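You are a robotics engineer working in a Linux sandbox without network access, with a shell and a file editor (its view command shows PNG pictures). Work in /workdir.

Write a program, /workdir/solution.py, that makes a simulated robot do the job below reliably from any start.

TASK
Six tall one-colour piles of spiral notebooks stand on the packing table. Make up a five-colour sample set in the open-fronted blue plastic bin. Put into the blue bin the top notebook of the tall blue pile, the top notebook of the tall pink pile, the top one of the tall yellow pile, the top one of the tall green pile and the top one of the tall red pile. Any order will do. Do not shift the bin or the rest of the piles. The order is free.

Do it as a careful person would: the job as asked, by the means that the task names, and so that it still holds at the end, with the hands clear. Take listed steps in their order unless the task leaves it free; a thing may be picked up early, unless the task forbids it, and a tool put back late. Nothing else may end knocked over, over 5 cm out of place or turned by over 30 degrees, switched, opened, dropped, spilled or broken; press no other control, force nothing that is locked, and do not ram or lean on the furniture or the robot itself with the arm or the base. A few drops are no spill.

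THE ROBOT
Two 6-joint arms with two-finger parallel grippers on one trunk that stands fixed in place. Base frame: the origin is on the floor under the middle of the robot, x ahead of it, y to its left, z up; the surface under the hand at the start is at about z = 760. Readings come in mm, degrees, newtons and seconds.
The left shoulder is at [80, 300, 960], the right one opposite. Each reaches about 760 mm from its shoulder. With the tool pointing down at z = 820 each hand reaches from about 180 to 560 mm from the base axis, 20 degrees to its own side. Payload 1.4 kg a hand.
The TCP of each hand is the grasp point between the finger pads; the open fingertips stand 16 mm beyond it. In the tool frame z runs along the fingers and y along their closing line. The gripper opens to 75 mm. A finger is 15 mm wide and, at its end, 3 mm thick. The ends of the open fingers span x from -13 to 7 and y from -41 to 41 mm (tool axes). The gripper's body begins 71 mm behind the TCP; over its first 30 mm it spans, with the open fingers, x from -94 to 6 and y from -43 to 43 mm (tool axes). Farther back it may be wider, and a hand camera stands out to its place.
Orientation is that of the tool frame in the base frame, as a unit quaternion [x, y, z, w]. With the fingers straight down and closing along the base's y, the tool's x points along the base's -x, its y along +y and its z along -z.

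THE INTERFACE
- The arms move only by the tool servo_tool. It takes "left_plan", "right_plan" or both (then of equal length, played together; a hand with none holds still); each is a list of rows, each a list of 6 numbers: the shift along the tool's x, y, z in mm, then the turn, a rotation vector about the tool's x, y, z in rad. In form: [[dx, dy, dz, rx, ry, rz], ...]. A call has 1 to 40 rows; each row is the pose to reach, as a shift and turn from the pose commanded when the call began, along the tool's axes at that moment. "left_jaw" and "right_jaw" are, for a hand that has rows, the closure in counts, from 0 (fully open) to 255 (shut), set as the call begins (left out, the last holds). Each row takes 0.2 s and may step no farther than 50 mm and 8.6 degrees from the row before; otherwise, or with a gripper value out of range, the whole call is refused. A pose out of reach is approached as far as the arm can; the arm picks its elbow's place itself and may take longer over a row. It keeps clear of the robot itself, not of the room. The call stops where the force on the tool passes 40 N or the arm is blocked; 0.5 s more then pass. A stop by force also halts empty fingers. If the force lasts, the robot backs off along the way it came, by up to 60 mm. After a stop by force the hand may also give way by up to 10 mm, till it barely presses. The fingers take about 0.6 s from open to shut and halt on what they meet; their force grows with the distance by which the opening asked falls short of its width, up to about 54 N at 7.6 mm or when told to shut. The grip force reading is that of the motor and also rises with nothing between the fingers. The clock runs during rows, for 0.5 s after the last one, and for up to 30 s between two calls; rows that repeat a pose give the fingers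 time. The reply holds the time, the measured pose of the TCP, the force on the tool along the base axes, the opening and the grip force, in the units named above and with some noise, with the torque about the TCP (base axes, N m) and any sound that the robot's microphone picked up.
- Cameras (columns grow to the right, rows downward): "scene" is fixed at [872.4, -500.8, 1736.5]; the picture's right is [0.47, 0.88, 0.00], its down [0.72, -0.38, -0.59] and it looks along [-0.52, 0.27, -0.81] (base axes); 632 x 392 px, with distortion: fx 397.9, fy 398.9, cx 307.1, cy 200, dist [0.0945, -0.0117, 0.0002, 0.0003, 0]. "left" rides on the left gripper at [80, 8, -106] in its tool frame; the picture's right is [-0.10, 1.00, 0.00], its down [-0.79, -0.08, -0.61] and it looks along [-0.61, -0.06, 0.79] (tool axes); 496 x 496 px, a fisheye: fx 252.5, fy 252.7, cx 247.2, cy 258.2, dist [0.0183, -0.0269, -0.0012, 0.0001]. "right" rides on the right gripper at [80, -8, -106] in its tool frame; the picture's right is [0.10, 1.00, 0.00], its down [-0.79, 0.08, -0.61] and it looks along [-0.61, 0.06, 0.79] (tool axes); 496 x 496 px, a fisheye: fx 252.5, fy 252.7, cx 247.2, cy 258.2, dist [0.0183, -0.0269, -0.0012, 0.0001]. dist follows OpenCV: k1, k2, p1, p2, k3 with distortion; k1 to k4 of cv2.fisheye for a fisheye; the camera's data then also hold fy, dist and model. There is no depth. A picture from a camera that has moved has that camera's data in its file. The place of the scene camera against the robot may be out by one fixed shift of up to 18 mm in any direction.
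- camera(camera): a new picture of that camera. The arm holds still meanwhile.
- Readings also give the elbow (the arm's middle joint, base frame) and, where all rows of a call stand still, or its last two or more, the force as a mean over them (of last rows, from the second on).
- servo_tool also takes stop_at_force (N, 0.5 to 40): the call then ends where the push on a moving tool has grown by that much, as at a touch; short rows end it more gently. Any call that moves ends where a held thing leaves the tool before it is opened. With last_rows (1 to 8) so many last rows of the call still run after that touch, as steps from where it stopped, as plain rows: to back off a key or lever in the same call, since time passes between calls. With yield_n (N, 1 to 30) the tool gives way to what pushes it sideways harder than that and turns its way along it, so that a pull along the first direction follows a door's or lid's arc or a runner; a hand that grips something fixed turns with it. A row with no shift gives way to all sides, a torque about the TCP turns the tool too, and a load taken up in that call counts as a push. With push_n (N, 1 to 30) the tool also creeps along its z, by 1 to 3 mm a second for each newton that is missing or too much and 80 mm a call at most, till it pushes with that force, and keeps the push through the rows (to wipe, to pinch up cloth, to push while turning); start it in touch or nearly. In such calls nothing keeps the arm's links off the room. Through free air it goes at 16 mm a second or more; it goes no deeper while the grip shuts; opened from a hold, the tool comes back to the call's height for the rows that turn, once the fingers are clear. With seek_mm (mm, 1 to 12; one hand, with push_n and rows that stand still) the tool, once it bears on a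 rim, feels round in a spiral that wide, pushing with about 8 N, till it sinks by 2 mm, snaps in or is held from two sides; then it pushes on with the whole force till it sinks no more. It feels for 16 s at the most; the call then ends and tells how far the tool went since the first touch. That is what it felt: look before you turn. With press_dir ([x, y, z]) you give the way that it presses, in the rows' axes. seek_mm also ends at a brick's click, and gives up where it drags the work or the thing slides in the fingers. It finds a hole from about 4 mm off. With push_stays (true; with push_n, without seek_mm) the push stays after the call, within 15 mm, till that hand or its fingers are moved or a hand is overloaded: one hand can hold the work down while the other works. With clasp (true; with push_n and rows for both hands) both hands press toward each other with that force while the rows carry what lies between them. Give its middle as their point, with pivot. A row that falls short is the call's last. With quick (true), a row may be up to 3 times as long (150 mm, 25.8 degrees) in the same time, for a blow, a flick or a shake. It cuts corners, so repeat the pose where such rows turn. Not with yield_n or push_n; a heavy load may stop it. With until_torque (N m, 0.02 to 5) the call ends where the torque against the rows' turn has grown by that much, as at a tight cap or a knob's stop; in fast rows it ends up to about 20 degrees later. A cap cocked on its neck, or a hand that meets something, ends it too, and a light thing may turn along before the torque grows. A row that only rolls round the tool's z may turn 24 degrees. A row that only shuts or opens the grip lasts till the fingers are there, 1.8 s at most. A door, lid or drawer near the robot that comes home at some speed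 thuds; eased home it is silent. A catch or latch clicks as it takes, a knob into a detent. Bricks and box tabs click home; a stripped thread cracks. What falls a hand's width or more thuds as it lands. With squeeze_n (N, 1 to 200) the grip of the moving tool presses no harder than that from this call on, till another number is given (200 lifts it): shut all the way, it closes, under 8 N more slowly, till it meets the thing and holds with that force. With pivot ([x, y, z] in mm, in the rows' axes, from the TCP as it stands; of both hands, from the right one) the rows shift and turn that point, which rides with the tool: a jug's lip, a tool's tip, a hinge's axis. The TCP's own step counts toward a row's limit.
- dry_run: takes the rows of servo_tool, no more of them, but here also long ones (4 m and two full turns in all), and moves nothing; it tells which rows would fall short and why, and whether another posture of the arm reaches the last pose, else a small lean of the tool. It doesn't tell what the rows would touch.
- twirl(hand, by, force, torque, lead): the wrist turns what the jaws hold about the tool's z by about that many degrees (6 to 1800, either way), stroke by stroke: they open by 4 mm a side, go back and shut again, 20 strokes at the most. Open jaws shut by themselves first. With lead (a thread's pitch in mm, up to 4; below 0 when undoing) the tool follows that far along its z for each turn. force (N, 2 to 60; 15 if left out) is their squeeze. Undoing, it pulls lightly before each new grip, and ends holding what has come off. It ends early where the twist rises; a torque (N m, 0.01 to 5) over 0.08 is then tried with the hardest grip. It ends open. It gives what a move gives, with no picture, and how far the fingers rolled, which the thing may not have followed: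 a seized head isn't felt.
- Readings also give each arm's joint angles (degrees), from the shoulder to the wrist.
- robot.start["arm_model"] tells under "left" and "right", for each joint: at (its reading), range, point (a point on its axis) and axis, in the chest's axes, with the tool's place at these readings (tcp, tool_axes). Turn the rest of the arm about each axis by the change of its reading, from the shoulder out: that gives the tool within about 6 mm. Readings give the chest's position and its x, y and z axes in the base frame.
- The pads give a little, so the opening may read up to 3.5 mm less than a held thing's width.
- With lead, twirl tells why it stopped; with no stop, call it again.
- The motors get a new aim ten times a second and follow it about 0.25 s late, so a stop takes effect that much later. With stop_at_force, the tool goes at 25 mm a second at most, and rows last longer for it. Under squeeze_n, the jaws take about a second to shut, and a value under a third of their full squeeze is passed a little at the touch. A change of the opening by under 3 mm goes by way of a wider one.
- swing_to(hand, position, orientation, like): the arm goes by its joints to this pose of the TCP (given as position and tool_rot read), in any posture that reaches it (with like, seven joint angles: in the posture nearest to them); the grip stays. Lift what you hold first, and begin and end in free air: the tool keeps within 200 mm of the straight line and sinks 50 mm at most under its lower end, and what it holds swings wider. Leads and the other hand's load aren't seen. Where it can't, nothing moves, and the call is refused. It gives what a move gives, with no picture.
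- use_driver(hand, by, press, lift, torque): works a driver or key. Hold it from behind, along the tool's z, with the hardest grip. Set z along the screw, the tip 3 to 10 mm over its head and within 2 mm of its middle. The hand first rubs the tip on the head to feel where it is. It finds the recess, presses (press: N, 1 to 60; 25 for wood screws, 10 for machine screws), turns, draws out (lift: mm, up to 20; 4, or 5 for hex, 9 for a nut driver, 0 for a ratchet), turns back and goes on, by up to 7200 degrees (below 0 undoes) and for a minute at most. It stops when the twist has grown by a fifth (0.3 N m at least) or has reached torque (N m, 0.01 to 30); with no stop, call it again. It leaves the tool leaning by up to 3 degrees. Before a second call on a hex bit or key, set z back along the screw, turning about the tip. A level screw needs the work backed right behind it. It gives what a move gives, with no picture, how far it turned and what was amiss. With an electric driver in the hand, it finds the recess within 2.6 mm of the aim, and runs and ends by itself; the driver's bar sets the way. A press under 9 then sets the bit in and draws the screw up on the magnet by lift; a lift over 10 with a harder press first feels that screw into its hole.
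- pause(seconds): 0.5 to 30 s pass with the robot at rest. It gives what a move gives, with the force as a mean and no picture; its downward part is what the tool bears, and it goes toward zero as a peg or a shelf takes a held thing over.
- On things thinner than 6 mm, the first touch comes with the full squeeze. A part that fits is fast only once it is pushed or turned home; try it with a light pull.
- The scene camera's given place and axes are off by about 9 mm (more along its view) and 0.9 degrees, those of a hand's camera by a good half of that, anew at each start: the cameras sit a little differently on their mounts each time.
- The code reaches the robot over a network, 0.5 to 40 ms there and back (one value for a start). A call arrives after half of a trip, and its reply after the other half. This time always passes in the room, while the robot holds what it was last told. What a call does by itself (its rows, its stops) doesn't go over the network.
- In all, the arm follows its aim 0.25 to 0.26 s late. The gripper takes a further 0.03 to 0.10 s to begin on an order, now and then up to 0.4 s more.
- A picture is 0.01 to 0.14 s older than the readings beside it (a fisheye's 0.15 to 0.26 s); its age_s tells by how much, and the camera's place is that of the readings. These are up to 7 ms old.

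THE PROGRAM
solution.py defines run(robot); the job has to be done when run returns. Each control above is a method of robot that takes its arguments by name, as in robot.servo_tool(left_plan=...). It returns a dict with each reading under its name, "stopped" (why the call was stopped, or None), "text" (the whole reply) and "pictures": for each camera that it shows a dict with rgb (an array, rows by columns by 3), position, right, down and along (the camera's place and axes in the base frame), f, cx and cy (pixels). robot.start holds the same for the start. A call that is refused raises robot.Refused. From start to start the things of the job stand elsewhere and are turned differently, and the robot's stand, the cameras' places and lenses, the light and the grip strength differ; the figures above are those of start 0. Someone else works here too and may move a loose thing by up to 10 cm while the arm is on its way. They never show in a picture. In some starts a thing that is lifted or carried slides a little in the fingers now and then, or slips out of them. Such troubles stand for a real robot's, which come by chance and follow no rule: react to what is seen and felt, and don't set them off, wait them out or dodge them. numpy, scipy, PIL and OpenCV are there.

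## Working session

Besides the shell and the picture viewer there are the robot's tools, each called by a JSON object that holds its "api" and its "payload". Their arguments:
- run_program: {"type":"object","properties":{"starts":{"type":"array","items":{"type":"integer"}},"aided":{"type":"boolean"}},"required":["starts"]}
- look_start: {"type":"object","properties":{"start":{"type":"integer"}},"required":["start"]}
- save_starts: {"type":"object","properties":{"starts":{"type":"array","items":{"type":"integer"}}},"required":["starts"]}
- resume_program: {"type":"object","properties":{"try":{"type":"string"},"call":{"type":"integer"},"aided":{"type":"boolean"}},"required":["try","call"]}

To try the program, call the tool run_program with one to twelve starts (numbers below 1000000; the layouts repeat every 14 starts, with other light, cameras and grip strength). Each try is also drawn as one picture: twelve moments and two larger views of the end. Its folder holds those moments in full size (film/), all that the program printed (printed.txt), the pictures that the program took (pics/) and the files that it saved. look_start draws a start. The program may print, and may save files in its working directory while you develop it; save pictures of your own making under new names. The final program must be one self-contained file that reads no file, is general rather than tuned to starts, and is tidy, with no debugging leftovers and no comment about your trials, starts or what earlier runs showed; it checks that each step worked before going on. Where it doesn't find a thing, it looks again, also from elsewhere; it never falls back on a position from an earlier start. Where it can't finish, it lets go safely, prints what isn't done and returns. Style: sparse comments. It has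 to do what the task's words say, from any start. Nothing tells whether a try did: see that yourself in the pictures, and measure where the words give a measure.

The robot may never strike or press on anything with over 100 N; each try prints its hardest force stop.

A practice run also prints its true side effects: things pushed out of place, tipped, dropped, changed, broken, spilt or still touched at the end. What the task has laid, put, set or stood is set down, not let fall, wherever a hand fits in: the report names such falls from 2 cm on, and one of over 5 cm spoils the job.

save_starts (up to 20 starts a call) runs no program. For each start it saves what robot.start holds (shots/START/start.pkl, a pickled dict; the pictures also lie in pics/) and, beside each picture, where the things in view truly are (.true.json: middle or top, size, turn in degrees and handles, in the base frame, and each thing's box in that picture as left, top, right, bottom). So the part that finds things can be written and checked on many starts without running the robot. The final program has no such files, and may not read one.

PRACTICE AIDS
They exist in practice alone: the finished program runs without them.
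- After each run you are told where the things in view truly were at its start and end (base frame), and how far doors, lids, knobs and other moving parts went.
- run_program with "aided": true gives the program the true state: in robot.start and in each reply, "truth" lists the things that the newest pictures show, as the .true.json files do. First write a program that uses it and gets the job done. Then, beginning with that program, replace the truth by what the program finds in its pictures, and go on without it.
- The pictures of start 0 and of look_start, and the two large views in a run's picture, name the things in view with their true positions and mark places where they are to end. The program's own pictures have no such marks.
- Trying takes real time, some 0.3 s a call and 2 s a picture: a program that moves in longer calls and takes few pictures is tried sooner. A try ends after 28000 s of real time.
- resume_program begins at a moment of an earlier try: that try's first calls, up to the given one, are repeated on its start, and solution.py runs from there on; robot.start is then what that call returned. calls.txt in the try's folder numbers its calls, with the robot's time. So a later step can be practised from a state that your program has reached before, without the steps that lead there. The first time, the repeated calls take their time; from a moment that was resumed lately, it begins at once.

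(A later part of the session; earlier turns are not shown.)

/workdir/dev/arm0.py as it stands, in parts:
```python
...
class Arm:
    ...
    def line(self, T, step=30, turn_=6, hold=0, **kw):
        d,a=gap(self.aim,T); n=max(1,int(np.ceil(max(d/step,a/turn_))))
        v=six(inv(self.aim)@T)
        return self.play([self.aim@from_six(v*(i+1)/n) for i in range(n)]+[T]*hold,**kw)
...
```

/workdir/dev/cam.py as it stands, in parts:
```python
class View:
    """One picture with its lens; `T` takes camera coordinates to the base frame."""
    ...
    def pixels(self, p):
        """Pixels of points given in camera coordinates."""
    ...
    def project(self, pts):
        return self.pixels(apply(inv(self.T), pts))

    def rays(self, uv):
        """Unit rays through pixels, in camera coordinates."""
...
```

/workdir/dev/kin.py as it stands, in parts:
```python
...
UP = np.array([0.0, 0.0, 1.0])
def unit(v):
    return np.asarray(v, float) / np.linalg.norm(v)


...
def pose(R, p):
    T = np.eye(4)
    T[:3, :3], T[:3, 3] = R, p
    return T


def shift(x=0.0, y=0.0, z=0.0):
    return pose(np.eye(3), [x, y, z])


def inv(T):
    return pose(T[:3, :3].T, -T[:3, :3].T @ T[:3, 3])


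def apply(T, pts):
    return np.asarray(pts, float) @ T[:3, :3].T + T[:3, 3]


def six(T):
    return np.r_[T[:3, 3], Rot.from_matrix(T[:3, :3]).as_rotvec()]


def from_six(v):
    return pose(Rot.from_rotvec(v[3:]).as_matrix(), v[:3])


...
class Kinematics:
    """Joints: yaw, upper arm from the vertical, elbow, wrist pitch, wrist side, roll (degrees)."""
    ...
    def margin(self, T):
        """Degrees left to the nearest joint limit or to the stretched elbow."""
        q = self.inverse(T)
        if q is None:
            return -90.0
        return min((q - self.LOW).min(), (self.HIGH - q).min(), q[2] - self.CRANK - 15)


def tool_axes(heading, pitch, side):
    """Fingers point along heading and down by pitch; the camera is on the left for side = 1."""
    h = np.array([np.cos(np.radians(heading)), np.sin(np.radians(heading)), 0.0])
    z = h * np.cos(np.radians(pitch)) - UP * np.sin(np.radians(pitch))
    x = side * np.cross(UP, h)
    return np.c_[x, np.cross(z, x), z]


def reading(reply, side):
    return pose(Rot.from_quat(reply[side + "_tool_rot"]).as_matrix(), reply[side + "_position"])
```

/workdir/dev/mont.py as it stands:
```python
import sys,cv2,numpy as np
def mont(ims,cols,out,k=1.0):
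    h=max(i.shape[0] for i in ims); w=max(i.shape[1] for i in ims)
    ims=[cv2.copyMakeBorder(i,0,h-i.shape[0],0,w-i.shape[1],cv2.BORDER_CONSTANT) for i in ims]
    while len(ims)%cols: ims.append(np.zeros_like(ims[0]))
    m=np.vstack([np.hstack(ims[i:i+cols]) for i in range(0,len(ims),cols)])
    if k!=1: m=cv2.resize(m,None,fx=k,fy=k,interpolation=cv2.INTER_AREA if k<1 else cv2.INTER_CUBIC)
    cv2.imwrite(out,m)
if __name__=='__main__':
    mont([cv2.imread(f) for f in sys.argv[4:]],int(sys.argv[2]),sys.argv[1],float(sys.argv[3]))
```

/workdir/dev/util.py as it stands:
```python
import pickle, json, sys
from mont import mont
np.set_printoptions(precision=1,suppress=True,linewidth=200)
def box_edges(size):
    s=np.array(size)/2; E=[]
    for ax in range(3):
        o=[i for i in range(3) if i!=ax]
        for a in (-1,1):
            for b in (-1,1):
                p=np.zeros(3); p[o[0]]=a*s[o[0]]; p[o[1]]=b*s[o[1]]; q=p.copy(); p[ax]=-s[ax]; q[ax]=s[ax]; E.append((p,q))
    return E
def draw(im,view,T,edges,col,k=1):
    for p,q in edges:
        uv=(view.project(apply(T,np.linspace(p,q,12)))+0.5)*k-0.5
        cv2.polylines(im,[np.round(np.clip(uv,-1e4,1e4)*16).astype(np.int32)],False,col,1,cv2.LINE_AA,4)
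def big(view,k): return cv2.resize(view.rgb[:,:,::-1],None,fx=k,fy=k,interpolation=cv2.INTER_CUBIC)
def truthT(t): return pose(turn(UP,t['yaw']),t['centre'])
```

View /workdir/tmp/a.png

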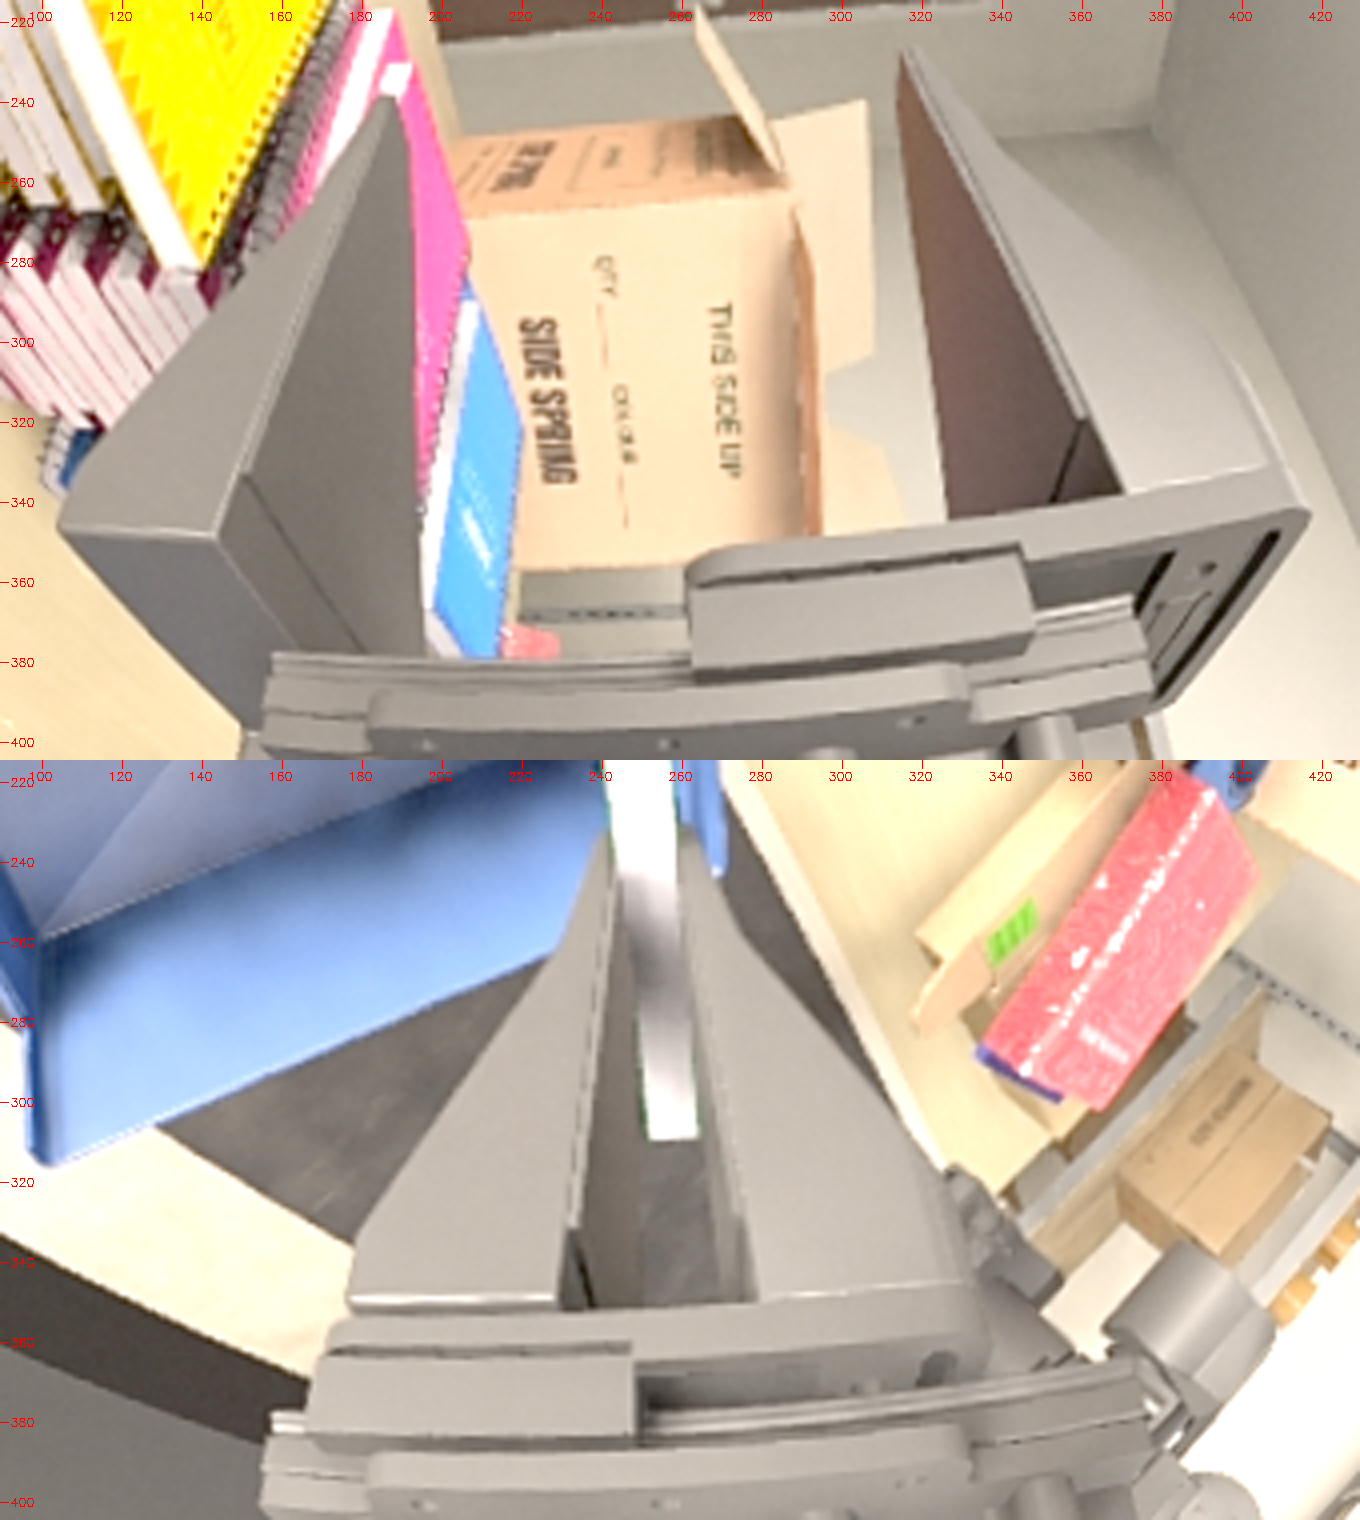

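```bash
cd /workdir/dev && cat > t4.py <<'EOF'
exec(open('kin.py').read()+open('cam.py').read()+open('util.py').read())
s=pickle.load(open('../shots/3/start.pkl','rb'))
v=View(s['pictures']['left']); C=inv(reading(s,'left'))@v.T
M=[]
for i in [0,1,2,3,5,6,7,8,9,10,12,13]:
    s_=pickle.load(open(f'../shots/{i}/start.pkl','rb'))
    M.append([six(inv(reading(s_,h))@View(s_['pictures'][h]).T) for h in('left','right')])
M=np.array(M); print(M.mean(0).round(4).tolist(), M.std(0).round(4).tolist())
C=from_six(M.mean(0)[0]); print(C.round(4).tolist())
for name,sg,a,b in [('Ltip',-1,(186.5,231.5),(241.5,232)),('Lout',-1,(104.5,347),(177.5,350)),('Lin',-1,(143.5,349.5),(228.5,350)),('Lpad',-1,(151,333),(233,331.5)),('Lkink',-1,(167,267),(228,262)),
   ('Rtip',1,(316.5,227),(261.5,231)),('Rout',1,(406,331),(331,345)),('Rcar',1,(417,342),(337,357)),('Rin',1,(370,337),(279,348)),('Rpad',1,(360,319),(274,328)),('Rkink',1,(340,254),(276,260)),('Rrack',1,(347.5,372),(248,381))]:
    d1=C[:3,:3]@v.rays(a)[0]; d2=C[:3,:3]@v.rays(b)[0]
    o1=C[:3,3]; o2=o1+[0,sg*33.65,0]
    t=np.linalg.lstsq(np.c_[d1,-d2],o2-o1,rcond=None)[0]
    print(name,o1+d1*t[0],o2+d2*t[1])
ims=[]
for i in [0,1,2,3,5,6,7,8,9,10,12,13]:
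    s_=pickle.load(open(f'../shots/{i}/start.pkl','rb'))
    for h in ('left','right'):
        v=View(s_['pictures'][h]); 
        if h=='left': print(i,v.rgb.shape,v.f,v.c,v.dist.round(3).tolist())
        im=(255*(v.rgb[190:420,70:450,::-1]/255.)**0.6).astype(np.uint8); ims.append(im)
mont(ims,4,'../tmp/a.png',0.9)
EOF
python3 t4.py
```

```text
[[79.502, 7.9943, -106.7386, -0.496, -0.5471, 1.6018], [79.7256, -7.8728, -106.8928, -0.5332, -0.4839, 1.4153]] [[0.6893, 0.6366, 0.1199, 0.001, 0.0014, 0.0009], [0.7975, 0.6359, 0.218, 0.0012, 0.001, 0.001]]
[[-0.0976, -0.7873, -0.6088, 79.502], [0.9952, -0.0772, -0.0597, 7.9943], [0.0, -0.6117, 0.7911, -106.7386], [0.0, 0.0, 0.0, 1.0]]
Ltip [  4.7 -36.3  21.5] [  1.9 -36.6  19.8]
Lout [  1.8 -59.3 -58.6] [  1.9 -59.3 -58.4]
Lin [  1.9 -40.  -58.6] [  1.9 -40.  -58.6]
Lpad [  2.2 -38.6 -50.7] [  2.3 -38.6 -50.6]
Lkink [ -0.5 -43.4  -5.1] [ -0.3 -43.4  -5. ]
Rtip [-0.3 42.4 22.6] [-0.3 42.4 22.6]
Rout [ -3.4  65.5 -56.2] [ -3.7  65.5 -56.6]
Rcar [  0.8  65.3 -64.8] [  0.8  65.3 -64.6]
Rin [  3.1  45.2 -59.8] [  3.2  45.2 -59.7]
Rpad [  2.6  44.1 -50.6] [  2.7  44.1 -50.5]
Rkink [ 0.5 48.5 -6.6] [ 0.1 48.5 -6.9]
Rrack [  0.5  34.2 -71. ] [  0.7  34.2 -70.6]
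0 (496, 496, 3) [252.5 252.7] [247.2 258.2] [0.018, -0.027, -0.001, 0.0]
1 (496, 496, 3) [252.5 252.7] [247.2 258.2] [0.018, -0.027, -0.001, 0.0]
2 (496, 496, 3) [252.5 252.7] [247.2 258.2] [0.018, -0.027, -0.001, 0.0]
3 (496, 496, 3) [252.5 252.7] [247.2 258.2] [0.018, -0.027, -0.001, 0.0]
5 (496, 496, 3) [252.5 252.7] [247.2 258.2] [0.018, -0.027, -0.001, 0.0]
6 (496, 496, 3) [252.5 252.7] [247.2 258.2] [0.018, -0.027, -0.001, 0.0]
7 (496, 496, 3) [252.5 252.7] [247.2 258.2] [0.018, -0.027, -0.001, 0.0]
8 (496, 496, 3) [252.5 252.7] [247.2 258.2] [0.018, -0.027, -0.001, 0.0]
9 (496, 496, 3) [252.5 252.7] [247.2 258.2] [0.018, -0.027, -0.001, 0.0]
10 (496, 496, 3) [252.5 252.7] [247.2 258.2] [0.018, -0.027, -0.001, 0.0]
12 (496, 496, 3) [252.5 252.7] [247.2 258.2] [0.018, -0.027, -0.001, 0.0]
13 (496, 496, 3) [252.5 252.7] [247.2 258.2] [0.018, -0.027, -0.001, 0.0]
```

View /workdir/tmp/a.png

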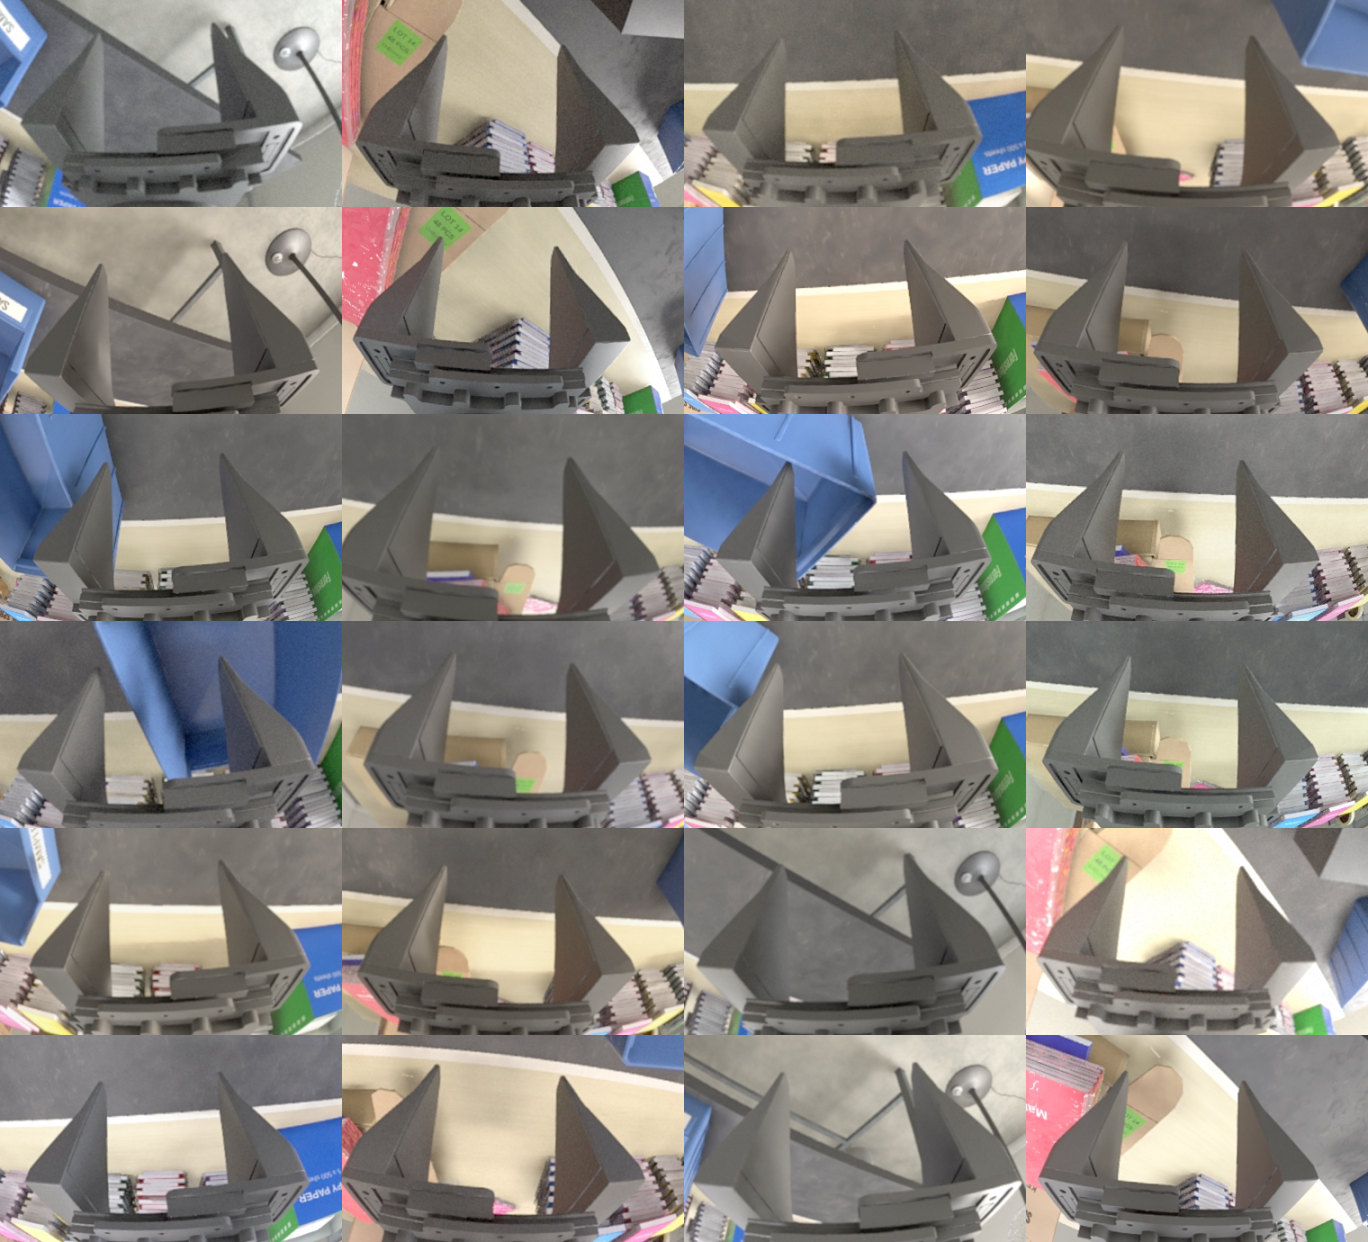

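```bash
cd /workdir/dev && cat > t3.py <<'EOF'
import cv2,numpy as np
from mont import mont
def zoom(f,x0,y0,w,h,k):
    im=cv2.imread(f)[y0:y0+h,x0:x0+w]
    return cv2.resize(im,None,fx=k,fy=k,interpolation=cv2.INTER_CUBIC)
P='../runs/004_start3/pics/'; Q='../runs/003_start3/pics/'
mont([zoom(P+'054_left.png',160,140,150,190,3),zoom(P+'054_left.png',140,0,150,190,3),zoom(P+'005_left.png',130,110,150,190,3),zoom(Q+'045_left.png',170,90,150,190,3),zoom(Q+'047_left.png',250,100,150,190,3),zoom(Q+'004_left.png',170,190,150,190,3)],3,'../tmp/a.png')
EOF
python3 t3.py
```

```text
(no output)
```

View /workdir/tmp/a.png

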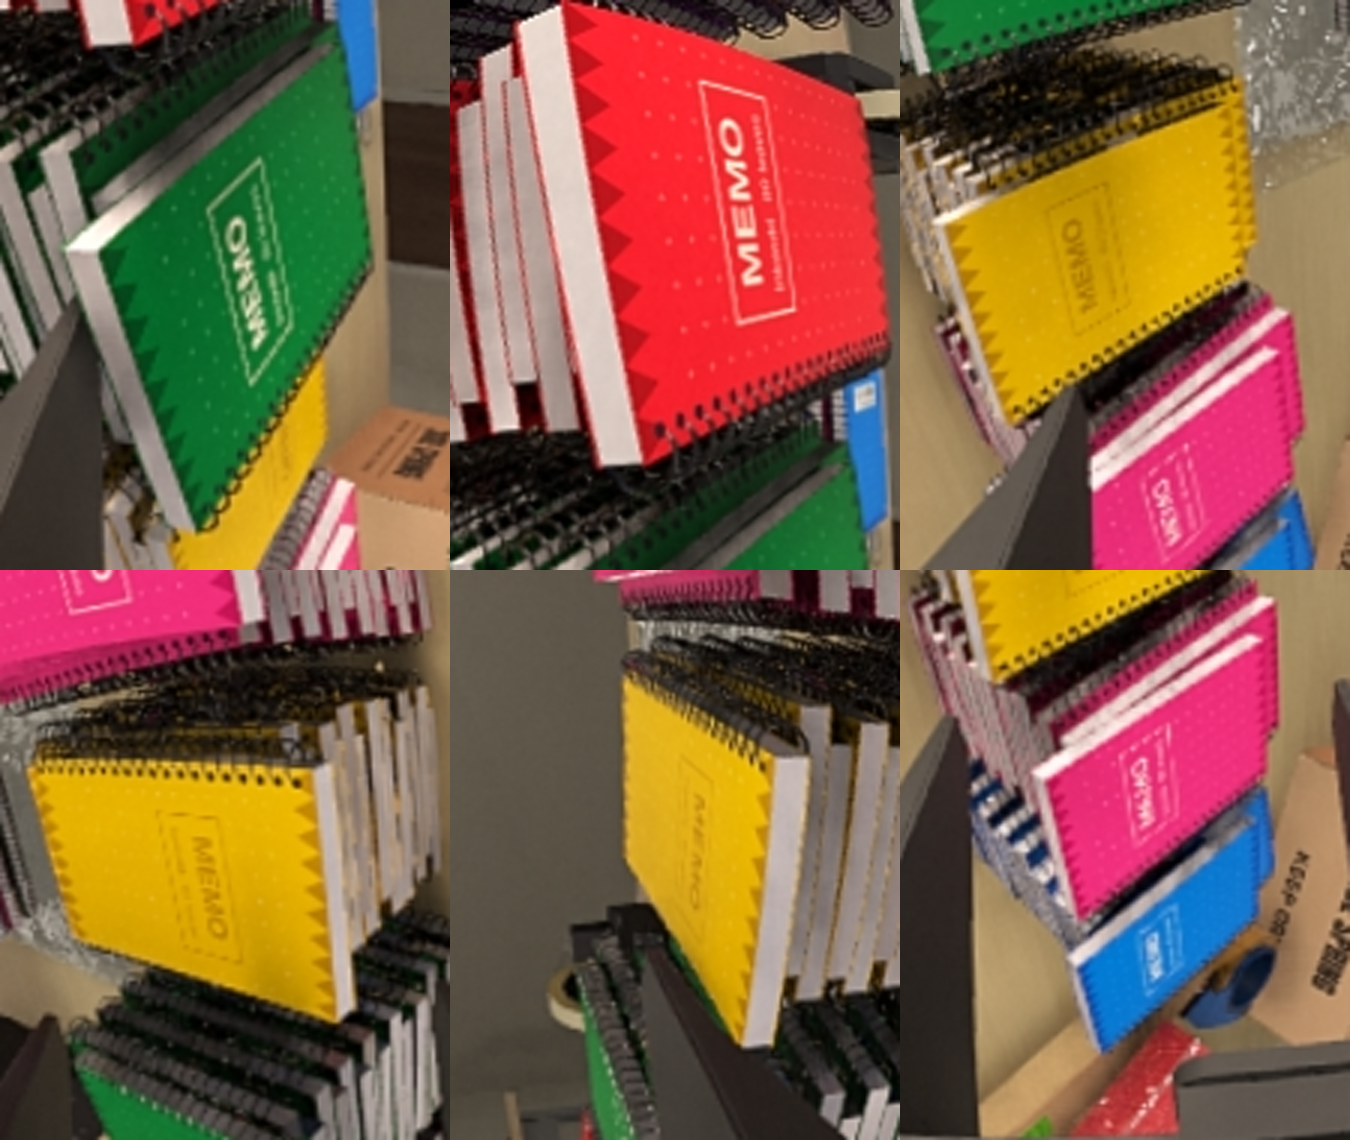

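```bash
cd /workdir/dev && cat > t5.py <<'EOF'
exec(open('kin.py').read()+open('cam.py').read()+open('util.py').read())
for i in [0,1,2,3,5,6,7,8,9,10,12,13]:
    th=json.load(open(f'../shots/{i}/pics/000_scene.true.json'))['things']
    b=[t for t in th if t['name']=='parts bin'][0]
    nb=[t for t in th if t['name']=='spiral notebook'][:5]
    nb=[nb[j] for j in (0,1,2,4,3)]
    f=unit(np.r_[np.array(b['handles'][0][:2])-b['centre'][:2],0])
    for side in ['left','right']:
        k=Kinematics(side)
        for cs in (1,-1):
            out=''; ok=False
            for pit in (25,35):
                pm=[]
                for t in nb:
                    hd=t['yaw']-90
                    R=tool_axes(hd,pit,cs); h=tool_axes(hd,0,cs)[:,2]
                    p=np.array(t['centre'])-h*48+R[:,0]*15+UP*28
                    pm.append(min(k.margin(pose(R,p+d)) for d in (0,-h*25+UP*10,UP*65)))
                out+=' '.join(f'{m:3.0f}' for m in pm)+' | '; ok|=max(pm)>5
            for d in (-1,1):
                best=[]
                for dl in (0,10,-10,20,-20):
                  for pit in (60,50,70,42):
                    h=f*d; hd=np.degrees(np.arctan2(h[1],h[0]))+dl
                    R=tool_axes(hd,pit,cs); hh=tool_axes(hd,0,cs)[:,2]
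                    F=np.r_[b['centre'][:2],765]+h*30+hh*60+R[:,0]*20
                    G=pose(R,F-R[:,2]*125)
                    R2=tool_axes(hd,min(pit,40),cs)
                    m=min(k.margin(G),k.margin(shift(0,0,40)@G),k.margin(pose(R2,F+UP*140-hh*20-R2[:,2]*125)),k.margin(pose(R,F-hh*110+UP*55+R[:,0]*20)))
                    best.append((min(m,12)-abs(dl)*.2-abs(pit-60)*.1,m,dl,pit))
                out+=' m%3.0f d%3d p%d ;'%max(best)[1:]
            if ok: print(f'{i:2d} {side[0]}{cs:+d}',out)
EOF
python3 t5.py
cat > t6.py <<'EOF'
exec(open('kin.py').read()+open('cam.py').read()+open('util.py').read())
from scipy.optimize import least_squares
def load(f):
    p=json.load(open(f+'.json')); p['rgb']=cv2.imread(f+'.png')[:,:,::-1]; return View(p)
ims=[]
# corners near-left, near-right, far-right, far-left of the cover; page-block bottom corners
for f,o,cs,bot in [('../runs/004_start3/pics/054_left',(140-150,0),[(562,3),(645,462),(890,355),(858,97)],[(594,466)]),('../runs/003_start3/pics/045_left',(170,90-190),[(337,1020),(315,762),(27,760),(75,942)],[])]:
    v=load(f); uv=(np.array(cs+bot)+.5)/3-.5+o
    P=np.array([[-62.5,41,0],[-62.5,-35,0],[62.5,-35,0],[62.5,41,0],[-62.5,-35,-8]])[:len(uv)]
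    x0=np.r_[(719,372,928) if bot else (715,142,900),0,0,0]
    r=least_squares(lambda x:(v.project(apply(from_six(x),P))-uv).ravel(),x0); print(r.x[:3],np.degrees(r.x[3:]),r.fun)
    X,Y=np.meshgrid(np.arange(-75,75,.2),np.arange(50,-50,-.2))
    m=v.project(apply(from_six(r.x),np.stack([X,Y,0*X],-1))).astype(np.float32)
    im=cv2.remap(v.rgb[:,:,::-1],m[...,0],m[...,1],cv2.INTER_CUBIC)
    for x in range(-70,71,10): cv2.line(im,((x+75)*5,0),((x+75)*5,8),(255,255,255)); cv2.putText(im,str(x),((x+75)*5-10,20),0,.4,(255,255,255))
    for y in range(-40,41,10): cv2.line(im,(0,(50-y)*5),(8,(50-y)*5),(255,255,255)); cv2.putText(im,str(y),(10,(50-y)*5+4),0,.4,(255,255,255))
    ims.append(im)
mont(ims,2,'../tmp/a.png')
EOF
python3 t6.py
```

```text
 0 r+1  13   8  -5 -15 -90 |  17   3 -11 -21 -90 |  m-90 d  0 p60 ; m 27 d-10 p60 ;
 0 r-1  19  36  35  31 -90 |  27  44  43  16 -90 |  m-90 d  0 p60 ; m-28 d-20 p70 ;
 1 l+1 -90 -90  32  37  31 | -90 -90  10  39  32 |  m 16 d 20 p60 ; m-90 d  0 p60 ;
 1 l-1 -90  -1  15  22  28 | -90 -90  12  20  28 |  m 46 d  0 p60 ; m-90 d  0 p60 ;
 1 r+1  23  17  11 -90 -90 |  21  14 -90 -90 -90 |  m-19 d 20 p42 ; m 33 d  0 p60 ;
 1 r-1  36  36 -90 -90 -90 |  39  17 -90 -90 -90 |  m-22 d 20 p60 ; m-13 d-20 p70 ;
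 2 r+1  20  16   5  -4 -11 |  26  13   0 -11 -90 |  m-54 d 20 p60 ; m-90 d  0 p60 ;
 2 r-1  23  35  43  36 -90 |  31  44  50  32 -90 |  m  3 d 20 p60 ; m-62 d-20 p60 ;
 3 l+1 -90  23  38  32  26 | -90 -90  39  33  25 |  m 43 d  0 p60 ; m-90 d  0 p60 ;
 3 l-1   2  15  21  27  33 | -90  11  19  27  35 |  m 14 d  0 p60 ; m-90 d  0 p60 ;
 3 r+1  17  12 -90 -90 -90 |  14 -90 -90 -90 -90 |  m-27 d 20 p60 ; m-90 d  0 p60 ;
 3 r-1  39 -90 -90 -90 -90 |  21 -90 -90 -90 -90 |  m 26 d 10 p60 ; m-90 d  0 p60 ;
 5 l+1 -90   9  35  29  23 | -90 -90  23  29  20 |  m 42 d  0 p60 ; m-90 d  0 p60 ;
 5 l-1 -90  18  24  30  32 | -90  -2  23  29   8 |  m 17 d-10 p60 ; m-90 d  0 p60 ;
 5 r+1  15 -90 -90 -90 -90 | -90 -90 -90 -90 -90 |  m  0 d 20 p42 ; m-90 d  0 p60 ;
 6 l+1 -90  23  38  32  26 | -90 -90  39  33  25 |  m 22 d-10 p60 ; m-26 d  0 p50 ;
 6 l-1   2  15  21  27  33 | -90  11  19  27  35 |  m-28 d 20 p42 ; m -6 d 20 p60 ;
 6 r+1  17  12 -90 -90 -90 |  14 -90 -90 -90 -90 |  m 32 d  0 p50 ; m-90 d  0 p60 ;
 6 r-1  39 -90 -90 -90 -90 |  21 -90 -90 -90 -90 |  m 25 d  0 p50 ; m-90 d  0 p60 ;
 7 l+1  -8  38  35  29  23 | -90  19  37  29  21 |  m-90 d  0 p60 ; m 30 d  0 p60 ;
 7 l-1  12  17  24  30  36 |  -1  14  22  31  38 |  m-90 d  0 p60 ; m 27 d  0 p60 ;
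 7 r+1  14 -11 -90 -90 -90 |  10 -90 -90 -90 -90 |  m-90 d  0 p60 ; m-90 d  0 p60 ;
 7 r-1  24 -90 -90 -90 -90 | -90 -90 -90 -90 -90 |  m-90 d  0 p60 ; m-90 d  0 p60 ;
 8 l+1 -90  23  38  32  26 | -90 -90  39  33  25 |  m 20 d-10 p60 ; m-27 d  0 p50 ;
 8 l-1   2  15  21  27  33 | -90  11  19  27  35 |  m-27 d 20 p42 ; m -5 d 20 p60 ;
 8 r+1  17  12 -90 -90 -90 |  14 -90 -90 -90 -90 |  m 23 d  0 p60 ; m-90 d  0 p60 ;
 8 r-1  39 -90 -90 -90 -90 |  21 -90 -90 -90 -90 |  m 34 d  0 p60 ; m-90 d  0 p60 ;
 9 l+1 -90 -90  40  34  28 | -90 -90  28  36  28 |  m-17 d 20 p60 ; m-90 d  0 p60 ;
 9 l-1 -90  12  18  25  31 | -90  -6  15  24  32 |  m 31 d  0 p60 ; m-27 d-20 p42 ;
 9 r+1  20  14 -90 -90 -90 |  17  10 -90 -90 -90 |  m-90 d  0 p60 ; m 44 d  0 p60 ;
 9 r-1  39  21 -90 -90 -90 |  34 -90 -90 -90 -90 |  m-90 d  0 p60 ; m 10 d-20 p60 ;
10 r+1  13   8  -5 -15 -90 |  17   3 -11 -21 -90 |  m-90 d  0 p60 ; m 16 d  0 p60 ;
10 r-1  19  36  35  31 -90 |  27  44  43  16 -90 |  m-90 d  0 p60 ; m 23 d  0 p60 ;
12 l+1 -90 -90  32  37  31 | -90 -90  10  39  32 |  m 20 d 20 p60 ; m-90 d  0 p60 ;
12 l-1 -90  -1  15  22  28 | -90 -90  12  20  28 |  m 27 d  0 p60 ; m-90 d  0 p60 ;
12 r+1  23  17  11 -90 -90 |  21  14 -90 -90 -90 |  m-21 d 10 p42 ; m 15 d  0 p60 ;
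12 r-1  36  36 -90 -90 -90 |  39  17 -90 -90 -90 |  m-10 d 20 p60 ; m-32 d 20 p42 ;
13 r+1  22  14   5  -3 -90 |  21  11  -0 -10 -90 |  m-29 d 20 p60 ; m-90 d  0 p60 ;
13 r-1  37  45  44   7 -90 |  40  49  49 -90 -90 |  m 15 d 20 p60 ; m-90 d  0 p60 ;
[725.1 370.4 928.4] [-1.3  0.1  0.9] [-0.5 -0.7 -1.3  0.4 -0.5 -1.6  0.6  1.9  1.7 -0. ]
[720.  149.8 900. ] [ 1.7 -1.6  3. ] [ 0.3 -0.1 -0.3  0.2  0.2 -0.4 -0.3  0.3]
```

View /workdir/tmp/a.png

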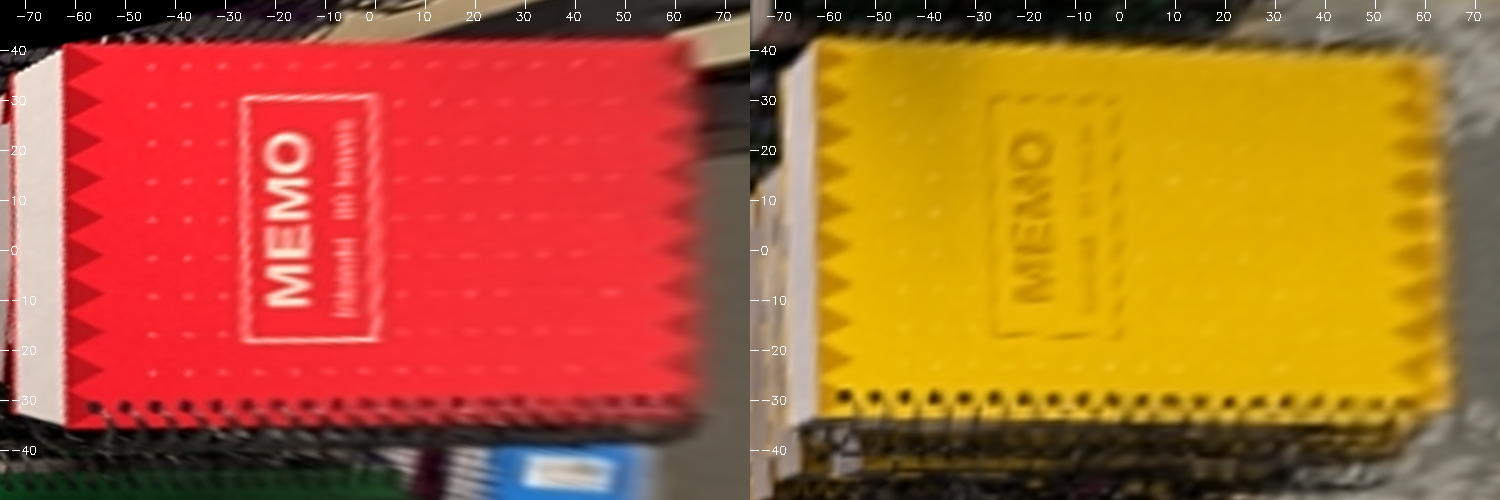

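```bash
cd /workdir/dev && cat > t7.py <<'EOF'
exec(open('kin.py').read()+open('cam.py').read()+open('util.py').read())
def hs(px):
    px=px.reshape(-1,3).astype(float); a=px[:,0]-(px[:,1]+px[:,2])/2; b=.866*(px[:,1]-px[:,2])
    return '%4.0f/%3.0f/%3.0f'%(np.degrees(np.arctan2(np.median(b),np.median(a)))%360,np.median(np.hypot(a,b)),np.median(px.min(1)))
for i in [0,1,2,3,5,6,7,8,9,10,12,13]:
    s=pickle.load(open(f'../shots/{i}/start.pkl','rb')); im=s['pictures']['scene']['rgb']
    th=json.load(open(f'../shots/{i}/pics/000_scene.true.json'))['things']
    b=[t for t in th if t['name']=='parts bin'][0]
    nb=[t for t in th if t['name']=='spiral notebook'][:5]
    out=[]
    for t in [nb[j] for j in (0,1,2,4,3)]+[b]:
        l,u,r,d=t['box']; x,y=(l+r)//2,min((u+d)//2,385); k=6 if t is not b else 20
        out.append(hs(im[y-k:y+k,x-k:x+k]))
    v=View(s['pictures']['scene']); t=nb[2]; p=apply(truthT(t),[0,130,-72]); x,y=v.project(p).astype(int)
    print(i,'  '.join(out),' table',hs(im[y-3:y+3,x-3:x+3]))
EOF
python3 t7.py
cat > t8.py <<'EOF'
exec(open('kin.py').read()+open('cam.py').read()+open('util.py').read())
from scipy.optimize import least_squares
from scipy.ndimage import map_coordinates
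MOUNT={'left':from_six([79.6,7.95,-106.8,-0.496,-0.5471,1.6018]),'right':from_six([79.6,-7.95,-106.8,-0.5332,-0.4839,1.4153])}
# outer edge: tip, kink, base ; pad edge near: tip, base; pad edge far: tip, base
V0=np.array([[4,40.5,16],[5,45.8,-11],[6.5,62.3,-61],[4,37.5,16],[6.5,41.3,-56],[-6,37.5,10],[-42,41,-35]],float)
SEG=[(0,1,8),(1,2,16),(3,4,16),(5,6,16)]
def pts(V):
    P=[];D=[]
    for s in(1,-1):
        W=V*[1,s,1]
        for a,b,n in SEG:
            t=np.linspace(.08,.92,n)[:,None]; P.append(W[a]+(W[b]-W[a])*t); D.append(np.tile(unit(W[b]-W[a]),(n,1)))
    return np.vstack(P),np.vstack(D)
def grad(v):
    g=cv2.GaussianBlur(np.sqrt(v.rgb.astype(np.float32)+8),(0,0),1.0)
    return cv2.Sobel(g,-1,1,0)/8,cv2.Sobel(g,-1,0,1)/8
def samp(im,uv): 
    sh=uv.shape[:-1]; m=uv.reshape(-1,uv.shape[-2],2).astype(np.float32); return cv2.remap(im,m,None,cv2.INTER_LINEAR).reshape(sh+im.shape[2:])
def uvn(v,C,P,D):
    a=v.pixels(apply(inv(C),P)); t=v.pixels(apply(inv(C),P+D))-a; t/=np.linalg.norm(t,axis=-1,keepdims=True); return a,t[...,::-1]*[1,-1]
def resp(G,uv,n): return np.linalg.norm(samp(G[0],uv)*n[...,:1]+samp(G[1],uv)*n[...,1:],axis=-1)
views=[]
for i in [0,1,2,3,5,6,7,8,9,10,12,13]:
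    s=pickle.load(open(f'../shots/{i}/start.pkl','rb'))
    for h in('left','right'):
        v=View(s['pictures'][h]); views.append((i,h,v,grad(v)))
P,D=pts(V0); X=[]
g=np.arange(-12,12.1,1.5); grid=np.stack(np.meshgrid(g,g,g),-1).reshape(-1,3)
for i,h,v,G in views:
    C=MOUNT[h]; _,n=uvn(v,C,P,D)
    uv=v.pixels(apply(inv(C),P[None]-grid[:,None]))
    sc=np.sqrt(np.minimum(resp(G,uv,n[None]),1.0)).mean(1); X.append(np.r_[grid[sc.argmax()],0,0,0])
X=np.array(X); V=V0.copy()
def cam(h,x): C=MOUNT[h]; return pose(Rot.from_rotvec(np.radians(x[3:])).as_matrix()@C[:3,:3],C[:3,3]+x[:3])
for it,reach in enumerate([5,4,3,3,2,2,2]):
    P,D=pts(V); O=[]
    for (i,h,v,G),x in zip(views,X):
        uv,n=uvn(v,cam(h,x),P,D); o=np.arange(-reach,reach+.1,.25)
        r=resp(G,uv[:,None]+o[:,None]*n[:,None],n[:,None]); j=(r*np.exp(-.5*(o/reach)**2)).argmax(1)
        O.append((uv+o[j,None]*n,n,np.minimum(r.max(1)/.3,1)*(np.abs(o[j])<reach)))
    def f(z):
        V=z[:21].reshape(7,3); P,D=pts(V); X=z[21:].reshape(-1,6); R=[((V-V0)/[[2,1,.3],[2,2,3],[.3,2,1],[2,.3,.3],[1,1,1],[5,.5,2],[5,1,2]]).ravel()*2,(X/[4,4,4,.4,.4,.4]).ravel()]
        for (i,h,v,G),x,(t,n,w) in zip(views,X,O): 
            e=((v.pixels(apply(inv(cam(h,x)),P))-t)*n).sum(1); R.append(w*e/np.sqrt(1+np.abs(e)/.7))
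        return np.concatenate(R)
    z=least_squares(f,np.r_[V.ravel(),X.ravel()],max_nfev=4).x; V=z[:21].reshape(7,3); X=z[21:].reshape(-1,6)
print(V); print(X.mean(0),X.std(0)); print(np.c_[X[::2],X[1::2]])
ims=[]
for (i,h,v,G),x in list(zip(views,X))[:12]:
    im=(255*(big(v,1.3)/255.)**.6).astype(np.uint8); v.T=cam(h,x)
    for s in(1,-1): draw(im,v,np.eye(4),[(V[a]*[1,s,1],V[b]*[1,s,1]) for a,b,_ in SEG],(0,0,255),1.3)
    ims.append(im[265:520,110:560])
mont(ims,3,'../tmp/a.png')
EOF
python3 t8.py
```

```text
0  209/169/ 19   333/146/ 58    50/183/ 19   142/ 94/ 21   355/183/ 35   225/ 51/ 36  table   30/  5/ 48
1  204/160/ 11   338/162/ 52    48/216/  1   134/ 93/ 28   358/189/ 60   223/ 42/ 43  table   40/ 58/115
2  206/161/  4   338/158/ 43    47/193/  1   142/ 93/  4   357/194/ 28   225/ 40/ 33  table   47/203/  1
3  206/159/  9   339/161/ 48    46/189/  7   108/ 37/ 88     2/120/ 88   226/ 36/ 43  table   32/ 69/138
5  206/174/ 10   334/151/ 54    52/214/  2   144/104/  5   356/189/ 32   222/ 57/ 45  table   38/  8/ 61
6  207/173/ 26   329/139/ 66    54/198/ 33   143/103/ 21   355/174/ 51   222/ 74/ 48  table   49/ 34/164
7  206/168/ 23   337/169/ 57    47/221/  0   136/ 85/ 34   357/192/ 49   228/ 30/ 37  table   36/ 52/ 94
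8  211/ 64/ 39   345/ 36/ 44    46/ 67/ 51    77/ 14/ 84    10/ 36/108   222/ 29/ 27  table   48/ 45/188
9  202/170/ 37   334/121/ 96    58/158/ 89   134/101/ 52   359/145/ 72   224/ 45/ 51  table   39/ 81/145
10  200/192/ 34   328/140/ 92    60/177/ 77   130/ 98/ 71   359/144/102   224/ 68/ 72  table   43/ 42/207
12  206/200/ 18   331/152/ 71    54/181/ 57   137/ 88/ 45   357/173/ 58   223/ 50/ 27  table   21/  3/ 59
13  205/155/ 56   326/129/ 84    56/163/ 74   144/109/ 19   355/164/ 56   223/ 73/ 34  table   45/ 44/151
[[  4.7  40.3  16. ]
 [  5.3  44.6 -11.2]
 [  6.5  63.7 -60.9]
 [  4.3  37.5  16. ]
 [  5.9  40.6 -56. ]
 [-10.1  37.4  10.5]
 [-49.4  39.8 -34.2]]
[ 0.6 -0.3 -1.  -0.  -0.  -0.1] [4.5 2.4 5.2 0.2 0.2 0.2]
[[-1.6  3.3 -9.5  0.1 -0.4  0.1  2.3 -1.4 -3.   0.   0.2  0. ]
 [ 0.8  4.5 -6.5  0.5  0.  -0.5 -8.4  0.6  8.3 -0.1 -0.5  0. ]
 [ 5.  -1.7  6.6 -0.1  0.1  0.3  2.4  1.6 -7.6 -0.1 -0.1 -0.2]
 [ 3.3 -3.  -4.3 -0.1 -0.2 -0.   1.1  0.5 -1.9 -0.1  0.5  0.2]
 [ 7.2 -2.4 -3.9 -0.   0.  -0.1 -7.4 -0.  11.9  0.  -0.1 -0.1]
 [ 6.5 -1.7 -3.5  0.1 -0.2 -0.2  2.7  2.1 -0.7 -0.1  0.1  0. ]
 [-0.5  0.3  1.5 -0.1  0.4  0.  -0.5 -6.8 -2.2  0.3  0.2 -0.1]
 [-2.9  2.4  3.1 -0.   0.2 -0.3  4.2 -0.5 -6.9 -0.1  0.2  0.2]
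 [ 2.9 -2.5 -3.8 -0.4 -0.2 -0.2  4.8 -0.8 -3.2  0.1  0.2  0. ]
 [-5.8 -0.1  2.3  0.1 -0.3 -0.1  0.6  1.4 -5.1 -0.1 -0.1 -0.2]
 [ 4.  -0.7 -0.9 -0.3 -0.1 -0.2 -3.6  1.   2.5 -0.1 -0.1 -0.3]
 [-8.1 -3.5  5.6 -0.  -0.  -0.1  4.4  0.1 -2.9 -0.1 -0.2 -0.1]]
```

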